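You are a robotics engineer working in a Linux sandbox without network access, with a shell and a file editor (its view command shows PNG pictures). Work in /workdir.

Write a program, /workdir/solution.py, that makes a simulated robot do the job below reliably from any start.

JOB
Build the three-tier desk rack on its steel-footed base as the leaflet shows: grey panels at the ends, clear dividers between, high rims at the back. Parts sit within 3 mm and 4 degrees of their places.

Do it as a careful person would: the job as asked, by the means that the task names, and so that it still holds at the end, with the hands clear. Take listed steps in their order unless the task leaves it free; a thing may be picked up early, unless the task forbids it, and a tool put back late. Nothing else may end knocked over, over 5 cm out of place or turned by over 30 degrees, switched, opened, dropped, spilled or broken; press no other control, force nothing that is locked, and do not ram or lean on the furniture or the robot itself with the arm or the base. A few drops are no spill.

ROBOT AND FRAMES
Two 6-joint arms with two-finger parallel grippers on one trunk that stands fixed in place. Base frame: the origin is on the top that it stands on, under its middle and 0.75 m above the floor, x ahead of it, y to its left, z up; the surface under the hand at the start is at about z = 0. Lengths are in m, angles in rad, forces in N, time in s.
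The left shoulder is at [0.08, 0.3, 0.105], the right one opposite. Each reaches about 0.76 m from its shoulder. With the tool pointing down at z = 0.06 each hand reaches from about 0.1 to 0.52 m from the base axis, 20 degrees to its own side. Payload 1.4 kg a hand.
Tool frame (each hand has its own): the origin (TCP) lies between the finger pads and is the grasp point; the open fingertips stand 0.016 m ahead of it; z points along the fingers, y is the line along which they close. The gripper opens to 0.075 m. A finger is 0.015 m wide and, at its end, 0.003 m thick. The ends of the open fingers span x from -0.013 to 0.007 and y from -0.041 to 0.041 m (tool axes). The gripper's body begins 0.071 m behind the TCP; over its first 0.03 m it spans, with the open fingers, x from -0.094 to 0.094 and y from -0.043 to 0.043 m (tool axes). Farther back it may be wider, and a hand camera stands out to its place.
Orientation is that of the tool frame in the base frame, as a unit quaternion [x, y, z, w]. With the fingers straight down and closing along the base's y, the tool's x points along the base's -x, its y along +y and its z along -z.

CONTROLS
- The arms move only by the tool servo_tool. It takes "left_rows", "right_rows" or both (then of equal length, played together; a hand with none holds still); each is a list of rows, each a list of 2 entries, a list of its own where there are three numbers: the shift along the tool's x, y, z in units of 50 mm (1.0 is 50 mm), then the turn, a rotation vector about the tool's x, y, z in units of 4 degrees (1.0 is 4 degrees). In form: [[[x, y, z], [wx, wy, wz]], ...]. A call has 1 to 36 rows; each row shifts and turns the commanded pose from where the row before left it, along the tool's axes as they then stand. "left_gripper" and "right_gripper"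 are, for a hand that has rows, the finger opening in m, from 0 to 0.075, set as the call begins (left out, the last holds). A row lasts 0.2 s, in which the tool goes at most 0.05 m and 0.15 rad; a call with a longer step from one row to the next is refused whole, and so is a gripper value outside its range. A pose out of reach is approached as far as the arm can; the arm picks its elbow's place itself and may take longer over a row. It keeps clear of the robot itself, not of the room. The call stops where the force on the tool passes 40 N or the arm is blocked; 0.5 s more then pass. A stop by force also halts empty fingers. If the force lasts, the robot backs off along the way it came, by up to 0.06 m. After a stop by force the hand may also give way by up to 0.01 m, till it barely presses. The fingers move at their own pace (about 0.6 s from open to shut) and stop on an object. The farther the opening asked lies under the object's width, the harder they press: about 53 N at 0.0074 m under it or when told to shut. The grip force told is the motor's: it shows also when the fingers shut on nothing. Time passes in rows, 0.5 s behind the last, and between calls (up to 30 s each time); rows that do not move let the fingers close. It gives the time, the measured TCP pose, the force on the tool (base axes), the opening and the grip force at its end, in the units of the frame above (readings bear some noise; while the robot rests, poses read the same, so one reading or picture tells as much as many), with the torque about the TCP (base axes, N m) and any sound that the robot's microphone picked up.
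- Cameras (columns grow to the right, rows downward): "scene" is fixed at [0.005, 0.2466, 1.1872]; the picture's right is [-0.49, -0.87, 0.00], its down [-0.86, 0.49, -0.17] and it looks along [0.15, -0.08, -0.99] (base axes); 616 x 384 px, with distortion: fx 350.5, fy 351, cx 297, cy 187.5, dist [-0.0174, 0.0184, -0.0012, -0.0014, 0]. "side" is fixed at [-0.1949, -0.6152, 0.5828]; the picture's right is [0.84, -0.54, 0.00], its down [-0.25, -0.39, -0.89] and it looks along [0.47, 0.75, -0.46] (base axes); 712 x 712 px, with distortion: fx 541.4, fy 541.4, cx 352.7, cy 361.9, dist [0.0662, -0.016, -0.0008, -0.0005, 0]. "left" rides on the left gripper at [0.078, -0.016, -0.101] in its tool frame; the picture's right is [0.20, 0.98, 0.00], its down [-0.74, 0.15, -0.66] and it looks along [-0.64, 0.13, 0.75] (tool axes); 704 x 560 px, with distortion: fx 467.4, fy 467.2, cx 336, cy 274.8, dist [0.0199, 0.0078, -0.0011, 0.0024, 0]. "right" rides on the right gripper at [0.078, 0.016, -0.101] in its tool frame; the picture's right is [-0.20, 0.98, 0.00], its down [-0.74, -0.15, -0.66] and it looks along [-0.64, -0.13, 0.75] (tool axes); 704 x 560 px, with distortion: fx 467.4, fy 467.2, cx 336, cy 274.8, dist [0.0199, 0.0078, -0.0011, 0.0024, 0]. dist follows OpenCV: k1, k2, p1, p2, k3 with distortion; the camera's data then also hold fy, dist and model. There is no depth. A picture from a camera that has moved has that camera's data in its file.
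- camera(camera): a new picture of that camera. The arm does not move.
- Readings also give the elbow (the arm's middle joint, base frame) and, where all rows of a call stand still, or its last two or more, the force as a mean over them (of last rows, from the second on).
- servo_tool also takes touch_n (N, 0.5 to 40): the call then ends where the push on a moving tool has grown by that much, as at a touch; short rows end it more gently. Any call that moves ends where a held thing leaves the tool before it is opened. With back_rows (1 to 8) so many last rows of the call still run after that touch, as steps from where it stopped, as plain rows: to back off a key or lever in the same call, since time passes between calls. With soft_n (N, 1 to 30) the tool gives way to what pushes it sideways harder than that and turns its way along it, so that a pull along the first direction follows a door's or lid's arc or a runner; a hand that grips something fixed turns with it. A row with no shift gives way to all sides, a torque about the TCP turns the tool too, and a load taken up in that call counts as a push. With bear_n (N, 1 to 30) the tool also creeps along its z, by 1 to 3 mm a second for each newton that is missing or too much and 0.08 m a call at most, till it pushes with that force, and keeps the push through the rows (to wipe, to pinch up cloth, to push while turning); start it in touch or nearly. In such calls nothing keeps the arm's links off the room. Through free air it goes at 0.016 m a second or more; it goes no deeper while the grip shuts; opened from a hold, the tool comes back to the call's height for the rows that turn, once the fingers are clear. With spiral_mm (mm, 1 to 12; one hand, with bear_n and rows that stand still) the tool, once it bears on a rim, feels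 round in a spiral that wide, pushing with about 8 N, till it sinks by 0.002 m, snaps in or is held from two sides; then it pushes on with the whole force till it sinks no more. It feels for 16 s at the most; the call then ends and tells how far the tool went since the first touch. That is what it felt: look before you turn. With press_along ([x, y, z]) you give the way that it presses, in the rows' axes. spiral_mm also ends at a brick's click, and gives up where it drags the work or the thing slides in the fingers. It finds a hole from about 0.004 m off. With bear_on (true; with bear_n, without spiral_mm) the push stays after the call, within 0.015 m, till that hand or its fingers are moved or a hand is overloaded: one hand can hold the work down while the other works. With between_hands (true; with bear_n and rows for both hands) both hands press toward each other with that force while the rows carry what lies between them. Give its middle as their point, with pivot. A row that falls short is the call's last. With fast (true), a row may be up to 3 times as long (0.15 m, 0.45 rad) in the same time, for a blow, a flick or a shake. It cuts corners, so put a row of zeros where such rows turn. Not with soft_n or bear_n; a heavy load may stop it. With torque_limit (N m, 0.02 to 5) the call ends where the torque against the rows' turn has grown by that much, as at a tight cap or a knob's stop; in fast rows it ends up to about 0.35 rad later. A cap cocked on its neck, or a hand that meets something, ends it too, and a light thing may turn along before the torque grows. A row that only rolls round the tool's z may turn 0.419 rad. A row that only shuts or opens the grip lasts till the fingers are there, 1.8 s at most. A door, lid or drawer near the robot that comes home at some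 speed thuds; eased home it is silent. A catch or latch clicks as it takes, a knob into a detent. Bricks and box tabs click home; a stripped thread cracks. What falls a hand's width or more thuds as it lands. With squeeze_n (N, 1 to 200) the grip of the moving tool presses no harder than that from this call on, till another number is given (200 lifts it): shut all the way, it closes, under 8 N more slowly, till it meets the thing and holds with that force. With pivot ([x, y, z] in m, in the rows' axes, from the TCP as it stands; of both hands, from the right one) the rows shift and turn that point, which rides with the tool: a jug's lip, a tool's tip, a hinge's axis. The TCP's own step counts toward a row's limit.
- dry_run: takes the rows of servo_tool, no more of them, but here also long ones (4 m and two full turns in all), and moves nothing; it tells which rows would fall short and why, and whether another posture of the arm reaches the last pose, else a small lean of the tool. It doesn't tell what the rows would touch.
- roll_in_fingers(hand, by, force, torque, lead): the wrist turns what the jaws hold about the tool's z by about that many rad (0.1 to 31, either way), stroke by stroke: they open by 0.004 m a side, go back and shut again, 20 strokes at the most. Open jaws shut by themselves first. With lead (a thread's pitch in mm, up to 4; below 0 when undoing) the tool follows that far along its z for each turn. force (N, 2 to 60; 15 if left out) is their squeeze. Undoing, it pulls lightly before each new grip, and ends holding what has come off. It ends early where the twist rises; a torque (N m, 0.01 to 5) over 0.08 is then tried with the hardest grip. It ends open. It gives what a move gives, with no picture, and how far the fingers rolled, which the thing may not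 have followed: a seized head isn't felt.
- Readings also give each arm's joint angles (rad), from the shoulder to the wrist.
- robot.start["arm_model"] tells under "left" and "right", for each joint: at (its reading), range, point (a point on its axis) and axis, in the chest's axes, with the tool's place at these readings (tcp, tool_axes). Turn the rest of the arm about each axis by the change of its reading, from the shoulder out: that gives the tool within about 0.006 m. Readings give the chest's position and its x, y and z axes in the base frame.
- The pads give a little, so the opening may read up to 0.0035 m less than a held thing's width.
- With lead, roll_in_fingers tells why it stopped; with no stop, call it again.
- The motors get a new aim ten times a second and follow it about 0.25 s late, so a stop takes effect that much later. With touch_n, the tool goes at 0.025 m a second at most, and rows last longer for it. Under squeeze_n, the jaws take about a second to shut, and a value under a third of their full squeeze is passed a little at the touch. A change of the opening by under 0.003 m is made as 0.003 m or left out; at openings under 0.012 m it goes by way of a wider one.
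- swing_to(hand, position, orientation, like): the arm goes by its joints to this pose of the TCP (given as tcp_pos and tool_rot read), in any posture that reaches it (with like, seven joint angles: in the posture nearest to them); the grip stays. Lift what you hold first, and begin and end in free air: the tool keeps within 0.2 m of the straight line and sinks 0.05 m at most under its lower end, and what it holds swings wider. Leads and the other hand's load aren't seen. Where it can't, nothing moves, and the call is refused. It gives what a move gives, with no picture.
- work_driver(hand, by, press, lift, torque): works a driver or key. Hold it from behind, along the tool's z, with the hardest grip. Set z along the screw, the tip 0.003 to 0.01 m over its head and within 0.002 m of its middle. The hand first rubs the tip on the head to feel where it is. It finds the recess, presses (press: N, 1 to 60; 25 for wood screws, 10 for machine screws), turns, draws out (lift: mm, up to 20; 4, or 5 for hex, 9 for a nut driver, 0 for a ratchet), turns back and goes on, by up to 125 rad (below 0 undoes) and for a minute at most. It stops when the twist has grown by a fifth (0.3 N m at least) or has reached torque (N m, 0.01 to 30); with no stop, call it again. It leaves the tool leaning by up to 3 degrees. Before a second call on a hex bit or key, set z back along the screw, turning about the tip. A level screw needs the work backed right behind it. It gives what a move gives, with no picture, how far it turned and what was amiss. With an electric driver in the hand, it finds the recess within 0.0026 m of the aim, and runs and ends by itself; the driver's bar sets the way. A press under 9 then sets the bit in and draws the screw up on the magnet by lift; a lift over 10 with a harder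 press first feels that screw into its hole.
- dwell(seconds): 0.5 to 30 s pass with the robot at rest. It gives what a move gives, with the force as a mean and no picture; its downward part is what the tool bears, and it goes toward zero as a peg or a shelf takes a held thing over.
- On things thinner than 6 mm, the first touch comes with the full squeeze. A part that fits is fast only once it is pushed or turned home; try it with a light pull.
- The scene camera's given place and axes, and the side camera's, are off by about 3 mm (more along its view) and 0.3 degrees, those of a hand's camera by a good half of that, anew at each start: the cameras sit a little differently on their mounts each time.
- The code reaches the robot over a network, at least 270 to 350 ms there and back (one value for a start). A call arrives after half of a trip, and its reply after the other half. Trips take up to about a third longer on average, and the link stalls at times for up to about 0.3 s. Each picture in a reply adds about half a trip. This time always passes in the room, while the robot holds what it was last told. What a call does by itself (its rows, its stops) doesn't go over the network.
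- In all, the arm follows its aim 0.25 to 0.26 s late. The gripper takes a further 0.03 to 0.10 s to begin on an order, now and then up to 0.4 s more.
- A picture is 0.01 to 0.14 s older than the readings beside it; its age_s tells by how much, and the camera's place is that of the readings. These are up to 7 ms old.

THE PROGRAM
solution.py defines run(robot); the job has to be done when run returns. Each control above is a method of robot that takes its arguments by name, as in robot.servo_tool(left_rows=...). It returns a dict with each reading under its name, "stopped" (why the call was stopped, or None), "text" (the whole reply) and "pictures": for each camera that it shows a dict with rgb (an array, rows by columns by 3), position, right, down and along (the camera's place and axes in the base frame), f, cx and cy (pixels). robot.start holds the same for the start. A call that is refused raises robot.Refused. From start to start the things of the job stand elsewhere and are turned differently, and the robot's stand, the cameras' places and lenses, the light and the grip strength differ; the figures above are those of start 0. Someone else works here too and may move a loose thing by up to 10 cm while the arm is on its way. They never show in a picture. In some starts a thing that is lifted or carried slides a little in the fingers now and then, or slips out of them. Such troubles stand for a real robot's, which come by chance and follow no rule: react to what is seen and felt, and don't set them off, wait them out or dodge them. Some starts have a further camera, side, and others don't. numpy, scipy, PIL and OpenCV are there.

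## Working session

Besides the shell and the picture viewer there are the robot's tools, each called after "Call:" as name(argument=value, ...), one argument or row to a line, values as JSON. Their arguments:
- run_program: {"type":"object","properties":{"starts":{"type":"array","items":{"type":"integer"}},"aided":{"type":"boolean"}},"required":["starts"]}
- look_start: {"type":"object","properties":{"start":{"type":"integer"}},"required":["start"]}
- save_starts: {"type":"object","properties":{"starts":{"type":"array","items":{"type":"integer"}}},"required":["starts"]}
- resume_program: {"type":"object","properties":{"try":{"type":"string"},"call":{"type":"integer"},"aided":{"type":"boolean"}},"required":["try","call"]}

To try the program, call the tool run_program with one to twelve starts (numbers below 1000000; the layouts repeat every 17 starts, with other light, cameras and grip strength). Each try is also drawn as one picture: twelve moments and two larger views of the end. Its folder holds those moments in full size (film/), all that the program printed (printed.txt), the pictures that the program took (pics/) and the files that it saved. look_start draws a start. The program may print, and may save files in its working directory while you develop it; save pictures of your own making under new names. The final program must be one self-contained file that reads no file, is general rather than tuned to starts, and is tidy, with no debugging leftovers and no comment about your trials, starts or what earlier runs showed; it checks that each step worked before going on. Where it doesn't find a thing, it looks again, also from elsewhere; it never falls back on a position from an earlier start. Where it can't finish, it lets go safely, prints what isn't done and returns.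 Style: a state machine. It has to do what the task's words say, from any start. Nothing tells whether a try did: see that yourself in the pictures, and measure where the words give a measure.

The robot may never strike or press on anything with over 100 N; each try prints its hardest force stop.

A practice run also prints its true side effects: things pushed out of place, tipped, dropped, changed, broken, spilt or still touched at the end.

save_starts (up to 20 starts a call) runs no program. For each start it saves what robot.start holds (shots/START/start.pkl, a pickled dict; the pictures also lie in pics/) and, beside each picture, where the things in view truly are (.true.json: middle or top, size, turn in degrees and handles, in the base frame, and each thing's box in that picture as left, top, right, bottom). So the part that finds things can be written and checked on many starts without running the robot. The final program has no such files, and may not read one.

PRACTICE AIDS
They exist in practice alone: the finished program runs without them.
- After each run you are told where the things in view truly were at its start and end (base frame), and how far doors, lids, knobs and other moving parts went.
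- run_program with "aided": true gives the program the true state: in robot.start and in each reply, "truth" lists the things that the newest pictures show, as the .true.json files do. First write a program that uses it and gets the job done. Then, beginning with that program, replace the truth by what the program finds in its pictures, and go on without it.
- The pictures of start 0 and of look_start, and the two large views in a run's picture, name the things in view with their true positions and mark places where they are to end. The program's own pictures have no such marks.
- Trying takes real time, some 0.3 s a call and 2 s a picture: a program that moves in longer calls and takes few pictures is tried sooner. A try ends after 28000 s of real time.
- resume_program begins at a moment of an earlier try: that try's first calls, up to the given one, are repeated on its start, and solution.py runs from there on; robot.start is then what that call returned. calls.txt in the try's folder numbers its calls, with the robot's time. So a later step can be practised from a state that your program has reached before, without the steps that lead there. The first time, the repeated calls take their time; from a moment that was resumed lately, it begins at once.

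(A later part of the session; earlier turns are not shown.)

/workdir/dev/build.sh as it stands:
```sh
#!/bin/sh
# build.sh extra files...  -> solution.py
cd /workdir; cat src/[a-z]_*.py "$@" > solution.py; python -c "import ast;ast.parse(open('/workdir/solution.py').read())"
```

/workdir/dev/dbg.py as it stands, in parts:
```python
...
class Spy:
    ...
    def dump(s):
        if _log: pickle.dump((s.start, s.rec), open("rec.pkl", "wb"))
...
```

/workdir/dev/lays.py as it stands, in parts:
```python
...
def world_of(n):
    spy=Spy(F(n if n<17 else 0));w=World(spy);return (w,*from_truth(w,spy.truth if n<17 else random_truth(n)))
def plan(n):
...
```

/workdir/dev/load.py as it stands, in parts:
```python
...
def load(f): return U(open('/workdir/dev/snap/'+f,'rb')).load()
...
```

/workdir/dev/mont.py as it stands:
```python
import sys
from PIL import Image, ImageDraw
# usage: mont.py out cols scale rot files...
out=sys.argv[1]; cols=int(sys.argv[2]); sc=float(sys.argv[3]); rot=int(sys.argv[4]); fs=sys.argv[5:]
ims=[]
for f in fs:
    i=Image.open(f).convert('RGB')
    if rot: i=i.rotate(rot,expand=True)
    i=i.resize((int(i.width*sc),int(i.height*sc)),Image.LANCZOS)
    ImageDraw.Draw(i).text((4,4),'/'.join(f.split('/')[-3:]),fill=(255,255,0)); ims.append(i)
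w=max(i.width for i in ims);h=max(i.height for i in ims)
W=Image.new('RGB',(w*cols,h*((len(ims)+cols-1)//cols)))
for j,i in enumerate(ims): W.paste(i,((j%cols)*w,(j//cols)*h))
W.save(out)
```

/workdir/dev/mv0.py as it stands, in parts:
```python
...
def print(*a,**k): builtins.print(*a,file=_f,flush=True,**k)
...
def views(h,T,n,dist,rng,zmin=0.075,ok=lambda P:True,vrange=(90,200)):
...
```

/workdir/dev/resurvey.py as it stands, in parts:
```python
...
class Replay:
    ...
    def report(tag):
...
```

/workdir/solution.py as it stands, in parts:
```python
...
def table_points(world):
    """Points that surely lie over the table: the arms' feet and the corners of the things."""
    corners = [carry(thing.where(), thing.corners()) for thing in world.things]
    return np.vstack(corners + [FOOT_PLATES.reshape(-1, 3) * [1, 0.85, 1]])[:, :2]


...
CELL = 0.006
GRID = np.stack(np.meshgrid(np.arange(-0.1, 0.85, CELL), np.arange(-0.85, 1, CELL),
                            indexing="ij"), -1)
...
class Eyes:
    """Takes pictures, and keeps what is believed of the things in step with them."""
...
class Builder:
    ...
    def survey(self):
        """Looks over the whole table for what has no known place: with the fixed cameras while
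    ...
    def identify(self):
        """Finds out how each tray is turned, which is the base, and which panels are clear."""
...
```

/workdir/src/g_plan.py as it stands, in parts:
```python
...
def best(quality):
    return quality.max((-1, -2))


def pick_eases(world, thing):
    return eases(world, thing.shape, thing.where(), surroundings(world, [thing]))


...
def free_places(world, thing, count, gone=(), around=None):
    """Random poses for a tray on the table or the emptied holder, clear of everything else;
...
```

View /workdir/runs/020_start200/film.png

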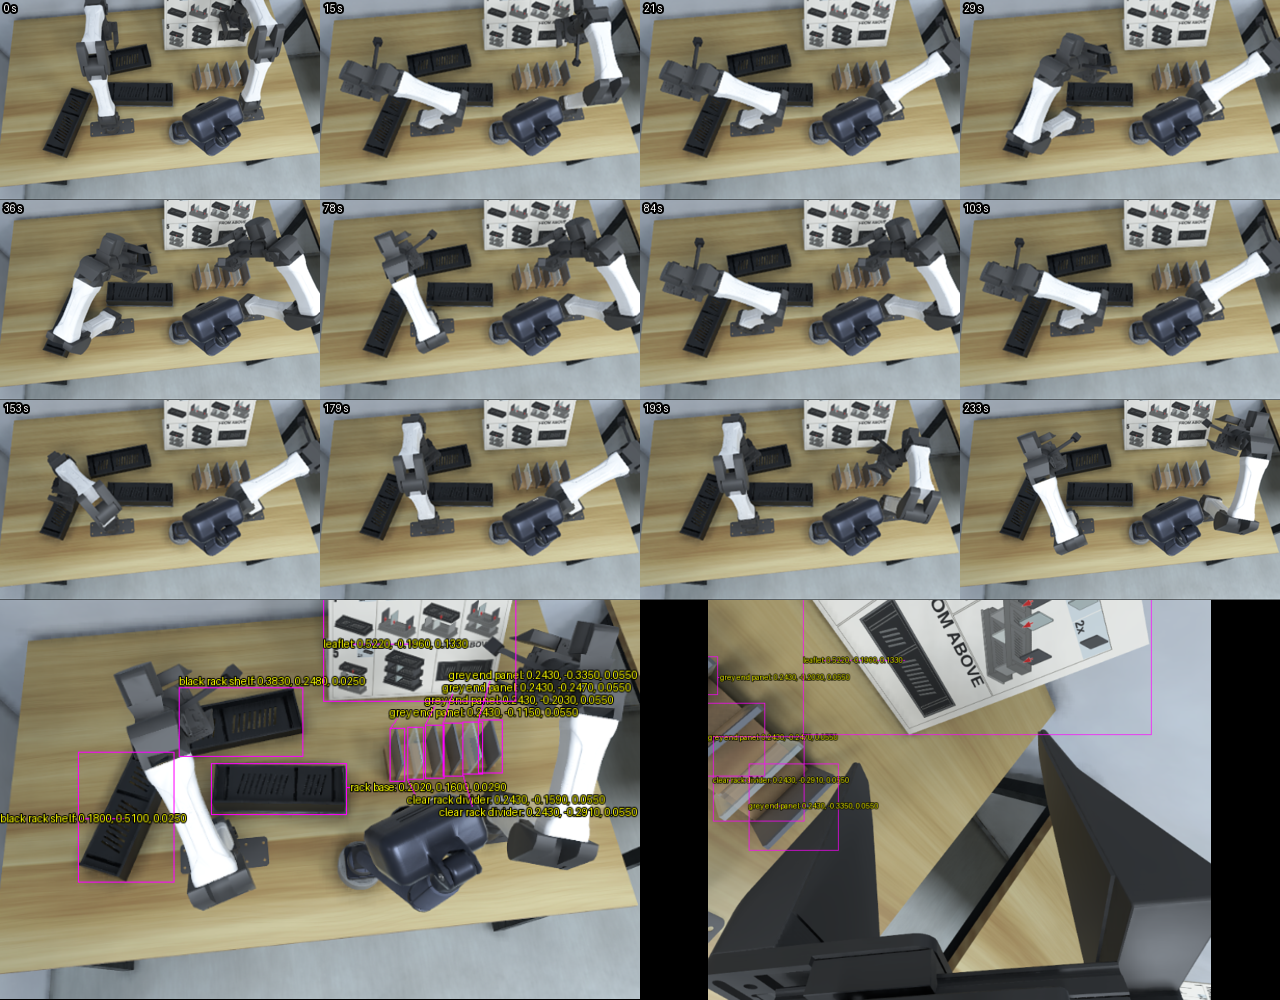

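```bash
cd /workdir; cat dev/replay.py; cat dev/resurvey.py | head -60; ls runs/020_start200 runs/020_start200/pics | head -70
```

```text
# feeds a recorded try back to the current solution.py
import pickle,sys,os,json,glob
os.chdir('/workdir/dev')
exec(open('/workdir/solution.py').read())
class Replay:
    Refused=type('Refused',(Exception,),{})
    def __init__(s,d):
        d=os.path.abspath(d);s.start,s.rec=pickle.load(open(d+'/rec.pkl','rb'));s.i=0
        s.files=[f for f in sorted(glob.glob(d+'/pics/*.png')) if '/000_' not in f];s.k=0
    def __getattr__(s,name):
        def call(**k):
            if s.i>=len(s.rec): raise SystemExit('recording over')
            n,kk,r=s.rec[s.i];s.i+=1
            assert n==name,(s.i,n,name)
            r=dict(r)
            if r.get('pictures'):
                P={}
                for c,d in r['pictures'].items():
                    rgb=cv2.imread(s.files[s.k])[:,:,::-1];s.k+=1;assert int(rgb.sum())==d['rgb'];P[c]=dict(d,rgb=rgb)
                r['pictures']=P
            return r
        return call
def alltruth(R):
    th={}
    for r in [R.start]+[x[2] for x in R.rec]:
        for t in r.get('truth') or []: th[(t['name'],tuple(t['centre']))]=t
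    return list(th.values())
# replays the survey and identify states of recorded tries with a given build; prints errors against the truth
import pickle,sys,os,json,glob
os.chdir('/workdir/dev')
exec(open(sys.argv[1]).read())
VERB=os.environ.get('V')
if not VERB: log=lambda *a:None
draw=lambda *a:None
class Over(BaseException): pass
class Replay:
    Refused=type('Refused',(Exception,),{})
    def __init__(s,d):
        d='/workdir/runs/'+d;s.start,s.rec=pickle.load(open(d+'/rec.pkl','rb'));s.i=0
        s.files=[f for f in sorted(glob.glob(d+'/pics/*.png')) if '/000_' not in f];s.k=0
        s.end=int([l for l in open(d+'/log.txt') if l.startswith('== choose')][0].split('#')[1].split()[0])
    def catch_up(s):
        while s.rec[s.i][0]!='camera' and s.i<s.end:
            n,k,r=s.rec[s.i];s.i+=1
            side=k.get('hand') or ('left' if 'left_rows' in k else 'right')
            s.world.arms[side].take(dict(r,stopped=None,text=''))
        if s.i>=s.end: raise Over
    def camera(s,camera):
        s.catch_up();n,k,r=s.rec[s.i];s.i+=1;assert k['camera']==camera,(s.i,k,camera)
        r=dict(r);P={}
        for c,d in r['pictures'].items():
            rgb=cv2.imread(s.files[s.k])[:,:,::-1];s.k+=1;assert int(rgb.sum())==d['rgb'];P[c]=dict(d,rgb=rgb)
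        return dict(r,pictures=P)
for d in sys.argv[2:]:
    R=Replay(d);b=Builder(Spy(R));w=R.world=b.world
    def go_lookout(arm,pan):
        R.catch_up();return R.rec[R.i][1]['camera']==arm.side and abs(arm.read[0]-lookout(arm,pan)[0])<.25
    def watch(self,*a,**k):
        R.catch_up();return w.arms.get(R.rec[R.i][1]['camera'])
    Eyes.watch=watch;t0=time.time();truth={}
    for r in [R.start]+[x[2] for x in R.rec[:R.end]]:
        for t in r.get('truth') or []: truth[(t['name'],tuple(t['centre']))]=t
    truth=list(truth.values())
    def report(tag):
        out=[]
        for t in b.trays+[b.holder,b.leaflet]:
            T=t.where()
            if t is b.holder: c=np.mean([x['centre'] for x in truth if 'grey' in x['name']],0);yaw=-90
            else:
                x=min([x for x in truth if ('leaflet' in x['name'])==(t is b.leaflet) and x['name'].split()[-1] in('leaflet','base','shelf')],key=lambda x:norm(np.array(x['centre'][:2])-T[:2,3]));c,yaw=x['centre'],x['yaw']
            S=adjoint(frame(-T[:3,3]))@t.sensitivity();sd=np.sqrt(np.diag(S@w.covariance@S.T))
            out.append('%4.0f %4.0f %4.1f (%2.0f)'%(*(T[:2,3]-c[:2])*1000,wrap(2*(heading(T)-yaw*DEG))/2/DEG,norm(sd[:2])*1000/1.41))
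        print(d,tag,' |'.join(out),'%.0fs'%(time.time()-t0),flush=True)
    try:
        b.survey();report('S')
        b.identify()
    except Over: print('over')
    except Exception as e: print(d,repr(e))
    report('I')
runs/020_start200:
calls.txt
film
film.png
pics
printed.txt
solution.py

runs/020_start200/pics:
000_left.json
000_left.png
000_right.json
000_right.png
000_scene.json
000_scene.png
000_side.json
000_side.png
010_scene.json
010_scene.png
011_side.json
011_side.png
016_scene.json
016_scene.png
017_side.json
017_side.png
020_left.json
020_left.png
023_left.json
023_left.png
026_left.json
026_left.png
028_right.json
028_right.png
031_right.json
031_right.png
034_right.json
034_right.png
037_left.json
037_left.png
040_left.json
040_left.png
043_left.json
043_left.png
046_left.json
046_left.png
049_right.json
049_right.png
```

```bash
cd /workdir; cat dev/lays.py; cat dev/lays.sh; cat dev/fake.py; ls shots | tr '\n' ' '
```

```text
from fake import *
def rect(x,y,yaw,a,b): return np.float32(carry(frame([x,y,0],yaw*DEG*Z),[(-a,-b,0),(a,-b,0),(a,b,0),(-a,b,0)])[:,:2])
def random_truth(k):
    g=np.random.default_rng(k);U=g.uniform
    hx=g.choice([.24,.293]);hy=g.choice([.025,-.025,-.075,-.125,-.125,-.175,-.225,-.275,-.375,-.475])
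    yaw=lambda p:(g.choice([-90,90])+g.normal(0,10)) if g.random()<p else U(-180,180)
    while True:
        lf=(U(hx+.22,min(hx+.34,.63)),hy+U(-.03,.16),-90+U(-13,15));b=(U(.2,.35),hy+U(.3,.39),yaw(.7))
        s1=(U(.1,.23),hy+U(.58,.78),yaw(.6));s2=(U(.38,.54),hy+U(.53,.72),yaw(.4))
        R=[rect(hx,hy,-90,.128,.046),rect(*lf,.21,.096),rect(*b,.158,.06),rect(*s1,.155,.057),rect(*s2,.155,.057),rect(.06,.3,0,.04,.105),rect(.06,-.3,0,.04,.105)]
        if all(cv2.intersectConvexConvex(R[i],R[j])[0]<=0 for i in range(7) for j in range(i)) and max(np.hypot(s[0]-.06,s[1]-.3) for s in (s1,s2))<.57: break
    t=lambda n,p:dict(name=n,centre=[p[0],p[1],0],yaw=p[2])
    return [t('base',b),t('shelf',s1),t('shelf',s2),t('leaflet',lf),t('grey',(hx,hy,0))]
def world_of(n):
    spy=Spy(F(n if n<17 else 0));w=World(spy);return (w,*from_truth(w,spy.truth if n<17 else random_truth(n)))
def plan(n):
    w,base,shelves,holder,panels=world_of(n);t=time.time();worst=1
    f=lambda T:'(%.2f %.2f %4.0f)'%(*T[:2,3],heading(T)/DEG)
    S=Sites(w,base);m=S.move();line='h%.2f %.2f'%tuple(holder.pose[:2,3])
    if m: line+=' -> %s %s %.2f'%(f(m.place),m.arm.side[0],m.quality);base.pose=m.place;worst=m.quality
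    line+=' %.0fs |'%(time.time()-t)
    for _ in range(14):
        m=next_move(w,base)
        if not m: break
        m.thing.put(m.place,sigmas(1,1),m.support);worst=min(worst,m.quality);x='%s%d %.2f'%(m.arm.side[0],np.round(np.degrees(np.arccos(-m.grip[2,2]))),m.quality)
        line+=' '+x if m.thing.shape is PANEL else ' [%s%s]'%(x,('' if m.support else ' stage'+'H'*int(m.place[2,3]>.01))+(' END' if abs(m.grip[0,3])>.01 else ''))
    else: worst=-9
    print('%3d %5.2f'%(n,worst),line,'%.0fs'%(time.time()-t),flush=True)
if __name__=='__main__':
    if os.environ.get('PRE'): exec(open(os.environ['PRE']).read())
    for n in sys.argv[1:]:
        try: plan(int(n))
        except Exception as e: print('%3s -9.99'%n,repr(e),flush=True)
#!/bin/bash
cd /workdir/dev; export OMP_NUM_THREADS=1 OPENBLAS_NUM_THREADS=1
out=$1; shift; printf '%s\n' "$@" | xargs -P2 -n3 python lays.py > $out 2>&1
# kinematic stand-in for the robot: catches Python errors and planning failures without the simulator
import pickle,sys,os,json,glob
os.chdir('/workdir/dev')
exec(open('/workdir/solution.py').read())
class F:
    Refused=type('Refused',(Exception,),{})
    def __init__(s,n):
        s.start=pickle.load(open(f'/workdir/shots/{n}/start.pkl','rb'));th={}
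        for f in glob.glob(f'/workdir/shots/{n}/pics/*.true.json'):
            for t in json.load(open(f))['things']: th[(t['name'],tuple(t['centre']))]=t
        s.start['truth']=list(th.values());s.r=dict(s.start,text='time_s');s.rows=0
        s.T={h:frame(s.start[h+'_tcp_pos'],Rotation.from_quat(s.start[h+'_tool_rot']).as_rotvec()) for h in SIDES}
        s.m={h:inv(s.T[h])@camera_pose(s.start['pictures'][h]) for h in SIDES};s.q={h:solve_joints(ROOTS[h],s.T[h]) for h in SIDES}
    def step(s,h):
        c=solve_joints(ROOTS[h],s.T[h]);assert np.minimum(c-LOW,HIGH-c).min()>0,c
        P=PLAY+.18*abs(weight_torques(ROOTS[h],c,LINK_MASSES))/STIFFNESS;s.q[h]=np.clip(s.q[h],c-P,c+P);q=s.q[h]*READ_SIGN[h];s.r[h+'_joint angles']=[q[0],q[1],0,q[2],q[3],q[4]+np.pi/2,q[5]]
    def servo_tool(s,**k):
        for h in SIDES:
            for a,b in k.get(h+'_rows',[]):
                assert norm(a)<=1 and norm(b)*4*DEG<=.15
                s.T[h]=s.T[h]@frame(np.array(a)*.05,np.array(b)*4*DEG);s.step(h);s.rows+=1;s.r['time_s']+=.2
            if h+'_gripper' in k: s.r[h+'_width']=max(k[h+'_gripper'],.0057)
        s.r['time_s']+=1;return dict(s.r)
    def swing_to(s,hand,position,orientation): s.T[hand]=frame(position,Rotation.from_quat(orientation).as_rotvec());s.step(hand);return dict(s.r)
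    def dry_run(s,**k): return dict(text='time_s',stopped=None)
    def camera(s,camera):
        d=dict(s.start['pictures'][camera]);d['rgb']=d['rgb']*0
        if camera in SIDES: T=tool_pose(ROOTS[camera],s.q[camera])@s.m[camera];d.update(position=T[:3,3],right=T[:3,0],down=T[:3,1],along=T[:3,2])
        return dict(pictures={camera:d},text='time_s',stopped=None)
if __name__=='__main__':
    draw=lambda *a:None
    class Fit:
        def __init__(s,picture,parts,guess,covariance,screens,rng):
            o=Outline(picture,parts,guess,screens);J=o.jacobian();s.pose=s.guess=guess;s.prior=inv(covariance);s.expected=o.weight.sum();s.least_support=20;s.support=.8*s.expected;s.score=.8*(s.expected>8);s.information=J.T*o.weight@J/8
        def found(s): return s.support>20
        def missing(s): return False
        def evidence(s): return s.support
    def chart(self,wanted,*a):
        w=World(self.world.robot);base,shelves,holder,panels=from_truth(w,w.robot.start['truth']);self.world.lost=[];b=B[0]
        for t,u in zip(b.trays+[b.holder,b.leaflet],[base]+shelves+[holder,w.parts[3]]): t.put(u.pose,CHARTED)
    Eyes.place=chart;Chart.add=lambda *a:0;Eyes.face=lambda *a:1
    def values_on(picture,image,thing,points):
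        i=thing.world.parts.index(thing);return [float(i in (0,6,9))]*40
    run(F(sys.argv[1]))
0 1 10 11 12 13 14 15 16 2 3 4 5 6 7 8 9 
```

```bash
cd /workdir; cat dev/dbg.py dev/dbg2.py | cut -c1-220
```

```text
# ======================== development only
import pickle, time, os, sys, builtins
np.set_printoptions(precision=4, suppress=True, linewidth=200)
_log = open("log.txt", "w") if os.path.basename(os.getcwd()) not in ("dev", "workdir") else None
_t0 = time.time()
def log(*a): builtins.print(*a, file=_log, flush=True)
def mmdeg(v): return "[%s | %s]" % (" ".join("%5.1f" % x for x in v[:3] * 1000), " ".join("%5.2f" % x for x in v[3:] / DEG))
class Spy:
    def __init__(s, robot): s.robot, s.start, s.Refused, s.n, s.rec, s.truth, s.time = robot, robot.start, robot.Refused, 0, [], robot.start.get("truth"), 0
    def __getattr__(s, name):
        def call(**k):
            s.n += 1
            r = getattr(s.robot, name)(**k); s.last = r
            if r.get("truth"): s.truth = r["truth"]
            s.time = r.get("time_s", s.time)
            s.rec.append((name, k, {a: b if a != "pictures" else {n: dict(d, rgb=int(d["rgb"].sum())) for n, d in b.items()} for a, b in r.items()}))
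            extra = [l for l in r["text"].split("\n") if name != "camera" and not l.startswith(("time_s", "left_", "right_", "chest", "head pan", "left joints", "right joints"))]
            if extra: log("   #%d %s |" % (s.n, name), *extra)
            return r
        return call
    def dump(s):
        if _log: pickle.dump((s.start, s.rec), open("rec.pkl", "wb"))
def draw(world, picture, tag):
    eye = world.cameras[picture.name].where()
    im = (np.clip(picture.rgb[:, :, ::-1] / 200., 0, 1) ** .6 * 255).astype(np.uint8)
    im[picture.robot_depth < 9] = im[picture.robot_depth < 9] * [1, .8, .8]
    for thing in world.things:
        o = Outline(picture, *world.staging(eye, [thing]))
        if len(o.points):
            for u, k in zip(o.pixels, o.search(1)[2]): cv2.circle(im, tuple(int(x) for x in u * 16), 9, (0, 255, 0) if k > .4 else (0, 0, 255), -1, cv2.LINE_AA, 4)
    if picture.name in SIDES: im = np.ascontiguousarray(im[::-1, ::-1])
    cv2.putText(im, "%d %s" % (world.robot.n, tag), (5, 18), 0, .6, (0, 255, 255), 2)
    os.makedirs("ov", exist_ok=True); cv2.imwrite("ov/%03d_%s.jpg" % (world.robot.n, picture.name), im, [1, 88])
_fit = World.fit
def fit_logged(self, picture, things, *a, **k):
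    t = time.time(); f = _fit(self, picture, things, *a, **k)
    if f.expected >= 8: log("   #%d fit %-5s %-10s x%d score %.2f sup %4.0f/%4.0f d %s need %.0f%s %.1fs" % (self.robot.n, picture.name, things[0].name, len(things), f.score, f.support, f.expected, mmdeg(twist(inv(f.gues
    return f
World.fit = fit_logged
_follow = Arm.follow
def follow_logged(self, path, *a, **k):
    _follow(self, path, *a, **k)
    T = self.tool(path[-1]); W = self.where(); e = twist(inv(T) @ W); e = np.r_[T[:3, :3] @ e[:3], T[:3, :3] @ e[3:]]
    r = self.world.robot.last
    log("   #%d t%.0f %s n%d at %s miss %s dq %s F %s w %.4f" % (self.world.robot.n, self.world.robot.time, self.side[0], len(path), W[:3, 3].round(4), mmdeg(e), ((self.joints() - path[-1]) * 1000).round().astype(int), r
Arm.follow = follow_logged
_loosen = Thing.loosen
def loosen_logged(self, sigma, *a):
    if sys._getframe(1).f_code.co_name == "see": log("   ~~ wide fit taken for", self.name)
    _loosen(self, sigma, *a)
Thing.loosen = loosen_logged
def from_truth(world, truth):
    def pose(t, z): return frame([*t["centre"][:2], z], Z * t["yaw"] * DEG)
    by = lambda n: [t for t in truth if n in t["name"]]
    s = sigmas([1, 1, .3], [.1, .1, .6])
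    base = world.add("base", BASE, pose(by("base")[0], FOOT / 1000), sigmas([1, 1, 1], [.1, .1, .6]))
    shelves = [world.add("shelf%d" % i, SHELF, pose(t, 0), s) for i, t in enumerate(by("shelf"))]
    world.add("leaflet", LEAFLET, pose(by("leaflet")[0], 0), sigmas([3, 3, 2], [.5, .5, .6]))
    c = np.mean([t["centre"] for t in by("grey")], 0)
    holder = world.add("holder", HOLDER, frame([c[0], c[1], 0], -Z * np.pi / 2), s)
    panels = [world.add("panel%d" % i, PANEL, p, sigmas([.7, .7, .3], [.4, .8, .4]), holder) for i, p in enumerate(HOLDER_PLACES)]
    for i, p in enumerate(panels): p.grey = i not in (1, 4)
    return base, shelves, holder, panels
_route = route
def route(arm, goal, gaps, *a):
    t = time.time(); r = _route(arm, goal, gaps, *a)
    if r is None or len(r) > 2 or gaps.__name__ == "wary": log("   route %s %s %s corners %s gaps %s goal %s %.1fs" % (arm.side, gaps.__name__, a, None if r is None else len(r), (gaps(np.array([arm.joints(), goal])) * 10
    return r
_viewpoint = viewpoint
def viewpoint(arm, things, *a, **k):
    t = time.time(); j, c = _viewpoint(arm, things, *a, **k)
    log("   viewpoint", arm.side, [x.name for x in things][:2], "cost %.2f" % (c * 1000), None if j is None else j.round(2), "%.1fs" % (time.time() - t)); return j, c
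# hooks on the state machine
B = [None]
_study = Eyes.study
def study_logged(eyes, picture, wanted=(), loose=None, ignored=None):
    r = _study(eyes, picture, wanted, loose, ignored); self = B[0]
    draw(self.world, picture, self.now + " " + " ".join(t.name for t in wanted if t)); m = self.move
    if m and m.thing in wanted:
        if isinstance(m.thing.parent, Arm) or self.now == "check":
            log("   -> off", mmdeg(twist(inv(m.target()) @ m.thing.where())), "doubt", (self.world.doubt(m.thing, m.support) * 1000).round(1) if m.support else "", "in hand", mmdeg(twist(m.thing.pose @ m.grip)) if self.n
        else: log("   -> rel", mmdeg(twist(inv(m.thing.where() @ m.grip) @ m.arm.where())), "doubt", (self.world.doubt(m.thing, m.arm) * 1000).round(1), "true", true_off(self))
    return r
Eyes.study = study_logged
def true_of(self, thing):
    if thing.shape is HOLDER: return None
    key = {PANEL: ("panel", "divider"), SHELF: ("shelf",), BASE: ("base",)}[thing.shape]; c = carry(thing.where(), [thing.corners().mean(0)])[0]
    ts = [t for t in self.world.robot.truth or [] if any(k in t["name"] for k in key)]
    t = min(ts, key=lambda t: norm(t["centre"] - c), default=None)
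    return t if t and norm(t["centre"] - c) < .04 else None
def true_off(self):
    m = self.move; a = true_of(self, m.thing)
    if not a: return None
    if not m.support or not (isinstance(m.thing.parent, Arm) or self.now == "check"): return a["centre"], a["yaw"], a["tilt"], "est", carry(m.thing.where(), [m.thing.corners().mean(0)])[0].round(3).tolist()
    b = true_of(self, m.support)
    if not b: return None
    S = frame(b["centre"], Z * b["yaw"] * DEG) @ frame(-m.support.corners().mean(0)) @ m.place
    return ((carry(inv(S), [a["centre"]])[0] - m.thing.corners().mean(0)) * 1000).round(1).tolist(), "yaw", round(float(wrap(a["yaw"] * DEG - heading(S)) / DEG), 1), "tilt", a["tilt"]
def logged_state(name):
    f = getattr(Builder, name)
    def g(self):
        B[0] = self; self.now = name; log("== %s  #%d t%.0f real %.0f" % (name, self.world.robot.n, self.world.robot.time, time.time() - _t0))
        try: r = f(self)
        except Trouble as e: log("!! TROUBLE", e); raise
        except Exception as e: import traceback; log("!! ERROR", traceback.format_exc()); raise
        if name == "choose" and self.move and r == self.approach:
            m = self.move; T = m.target()
            log("#### move %s by %s lean %.0f grip %s q %.2f to %s %.0f on %s" % (m.thing.name, m.arm.side, lean_of(m.grip) / DEG, m.grip[:3, 3].round(3), m.quality, T[:3, 3].round(3), heading(T) / DEG, m.support and m.s
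        return r
    g.__name__ = name; setattr(Builder, name, g)
for _n in "begin survey identify choose approach grasp carry set_down sight align seat release check finish recover give_up".split():
    if hasattr(Builder, _n): logged_state(_n)
_cand = Chart.candidates
def cand_logged(self, shape, others):
    r = _cand(self, shape, others); sc = self.scores[SHELF if shape is BASE else shape][0]
    log("   chart", {SHELF: "tray", BASE: "base", HOLDER: "holder", LEAFLET: "leaflet"}.get(shape), len(self.views[0.03]), "views", ["%.2f (%.2f %.2f %.0f)" % (sc[tuple(np.round((p[:2, 3] - GRID[0, 0]) / CELL).astype(int
    return r
Chart.candidates = cand_logged
_face = Eyes.face
def face_logged(self, thing, pictures):
    r = _face(self, thing, pictures); log("   face margin %.2f heading %.0f" % (r, heading(thing.pose) / DEG)); return r
Eyes.face = face_logged
_identify = Builder.identify
def identify(self):
    r = _identify(self)
    log("   shades", [(t.name[:5], round(float(np.mean(v or 0)), 2), len(v)) for t, v in self.shades.items()])
    for t in self.trays + [self.holder, self.leaflet]: log("   found", t.name, t.where()[:3, 3].round(4), round(heading(t.where()) / DEG, 1))
    return None if SURVEY_ONLY else r
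Builder.identify = identify
SURVEY_ONLY = False
def run(robot):
    import resource
    spy = Spy(robot)
    try: Builder(spy).work()
    finally: spy.dump(); log("real", time.time() - _t0, "rss", resource.getrusage(0).ru_maxrss // 1024)
MOST_ATTEMPTS = 10
```

```bash
cd /workdir/dev; export OMP_NUM_THREADS=1 OPENBLAS_NUM_THREADS=1; ./build.sh dev/dbg.py; cat > t60.py <<'EOF'
import lays
from lays import *
t=lambda n,p:dict(name=n,centre=[p[0],p[1],0],yaw=p[2])
lays.random_truth=lambda k:[t('base',(0.202,0.16,83)),t('shelf',(0.18,0.51,157)),t('shelf',(0.383,0.248,-83)),t('leaflet',(0.522,-0.196,-92)),t('grey',(0.243,-0.225,0))]
w,base,shelves,holder,panels=world_of(100)
for th in [base]+shelves: print(th.name,len(free_places(w,th,5000)[0]), best(pick_eases(w,th)))
import traceback
try: plan(100)
except Exception: traceback.print_exc()
EOF
python t60.py 2>&1 | tail -20; ./build.sh; cd ..; python dev/mont.py /tmp/m.png 3 0.5 0 runs/020_start200/pics/016_scene.png runs/020_start201/pics/016_scene.png runs/020_start202/pics/016_scene.png runs/020_start203/pics/016_scene.png runs/020_start205/pics/016_scene.png runs/020_start206/pics/016_scene.png runs/020_start207/pics/016_scene.png runs/020_start208/pics/016_scene.png runs/020_start209/pics/016_scene.png
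```

```text
Traceback (most recent call last):
  File "/workdir/dev/t60.py", line 8, in <module>
    try: plan(100)
         ~~~~^^^^^
  File "/workdir/dev/lays.py", line 19, in plan
    S=Sites(w,base);m=S.move();line='h%.2f %.2f'%tuple(holder.pose[:2,3])
                      ~~~~~~^^
  File "<string>", line 1584, in move
  File "<string>", line 1546, in rehearse
  File "<string>", line 1501, in next_move
  File "<string>", line 1488, in next_shelf
IndexError: index 0 is out of bounds for axis 0 with size 0
base 272 0.3
shelf0 2 0.3
shelf1 84 0.3
```

```bash
cd /workdir; python dev/mont.py /tmp/m.png 3 0.7 0 runs/020_start20{0,1,2,3,5,6,7,8,9}/pics/000_scene.png; echo ok
```

```text
ok
```

View /tmp/m.png

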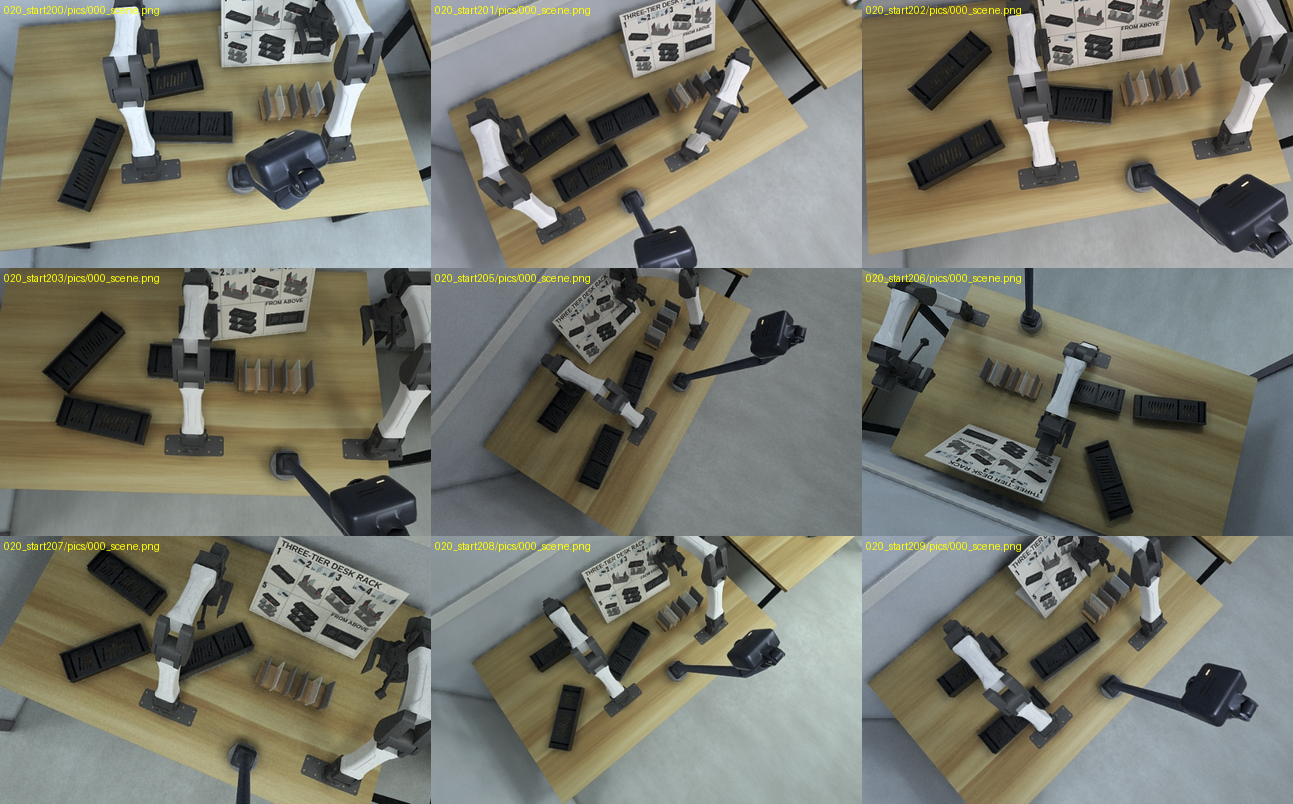

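```bash
cd /workdir; ls runs | grep -E '^01[4-8]' | tr '\n' ' '; sed -n 60,80p dev/resurvey.py; cat dev/mont.py
```

```text
014_start2 014_start52 014_start54 014_start55 014_start56 014_start59 014_start61 014_start65 014_start7 014_start84 015_start100 015_start54 015_start55 015_start61 015_start65 015_start85 015_start96 015_start97 015_start98 016_start103 016_start106 016_start110 016_start111 016_start112 016_start116 016_start117 016_start125 016_start134 017_start103 017_start116 017_start136 017_start138 017_start139 017_start141 017_start143 017_start147 017_start148 017_start149 018_start136 018_start141 018_start150 018_start151 018_start152 018_start154 018_start155 018_start156 018_start157 import sys
from PIL import Image, ImageDraw
# usage: mont.py out cols scale rot files...
out=sys.argv[1]; cols=int(sys.argv[2]); sc=float(sys.argv[3]); rot=int(sys.argv[4]); fs=sys.argv[5:]
ims=[]
for f in fs:
    i=Image.open(f).convert('RGB')
    if rot: i=i.rotate(rot,expand=True)
    i=i.resize((int(i.width*sc),int(i.height*sc)),Image.LANCZOS)
    ImageDraw.Draw(i).text((4,4),'/'.join(f.split('/')[-3:]),fill=(255,255,0)); ims.append(i)
w=max(i.width for i in ims);h=max(i.height for i in ims)
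W=Image.new('RGB',(w*cols,h*((len(ims)+cols-1)//cols)))
for j,i in enumerate(ims): W.paste(i,((j%cols)*w,(j//cols)*h))
W.save(out)
```

```bash
cd /workdir/dev; export OMP_NUM_THREADS=1 OPENBLAS_NUM_THREADS=1; ./build.sh dev/dbg.py; cp ../solution.py /tmp/soldbg.py; ./build.sh
python - <<'EOF'
s=open('resurvey.py').read()
s=s.replace("""    try:
        b.survey();report('S')
        b.identify()""","""    CH=[];_pl=Eyes.place
    def pl(self,wanted,chart,fixed): CH.append(chart);return _pl(self,wanted,chart,fixed)
    b.eyes.place=lambda *a:pl(b.eyes,*a)
    try:
        b.survey();pickle.dump((CH[-1].views[0.0],table_points(w)),open('/tmp/ch_%s.pkl'%d,'wb'))""").replace("    report('I')\n","")
open('t61.py','w').write(s)
EOF
time (printf '%s\n' 016_start103 016_start106 016_start110 016_start111 016_start112 016_start116 016_start117 016_start125 016_start134 017_start136 017_start138 017_start139 017_start141 017_start143 017_start147 017_start148 017_start149 018_start150 018_start151 018_start152 018_start154 018_start155 018_start156 018_start157 | xargs -P2 -n3 python t61.py /tmp/soldbg.py 2>&1 | tail); ls /tmp/ch_* | wc -l
```

```text
Still running in the background as job /tmp/bash_jobs.1000/8fc6c21e9336 (pid 12445).
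```

```bash
cd /workdir/dev; cat /tmp/bash_jobs.1000/8fc6c21e9336/stdout /tmp/bash_jobs.1000/8fc6c21e9336/stderr; cat > t62.py <<'EOF'
import glob,pickle
exec(open('/workdir/solution.py').read())
ims=[]
for f in sorted(glob.glob('/tmp/ch_*.pkl')):
    views,pts=pickle.load(open(f,'rb'))
    values,shown=map(np.array,zip(*views))
    wood=((values[...,0]<0)&shown).sum(0);n=shown.sum(0)
    im=np.zeros(wood.shape+(3,),np.uint8);im[n>0]=(90,90,90);im[wood>0]=(0,80,160);im[(wood>=2)&(wood>=.75*n)]=(0,200,200)
    c=lambda p:np.int32((p-GRID[0,0])[:,::-1]/CELL)
    cv2.polylines(im,[cv2.convexHull(c(pts))],True,(0,0,255));cv2.rectangle(im,tuple(c(pts).min(0)),tuple(c(pts).max(0)),(255,0,0))
    im=np.ascontiguousarray(im[::-1,::-1]);cv2.putText(im,f[-7:-4],(2,12),0,.4,(255,255,255));ims.append(im)
while len(ims)%4: ims.append(ims[0]*0)
cv2.imwrite('/tmp/m.png',np.vstack([np.hstack(ims[i:i+4]) for i in range(0,len(ims),4)]))
EOF
python t62.py
```

```text
24

real	10m48.693s
user	20m41.461s
sys	0m2.927s
```

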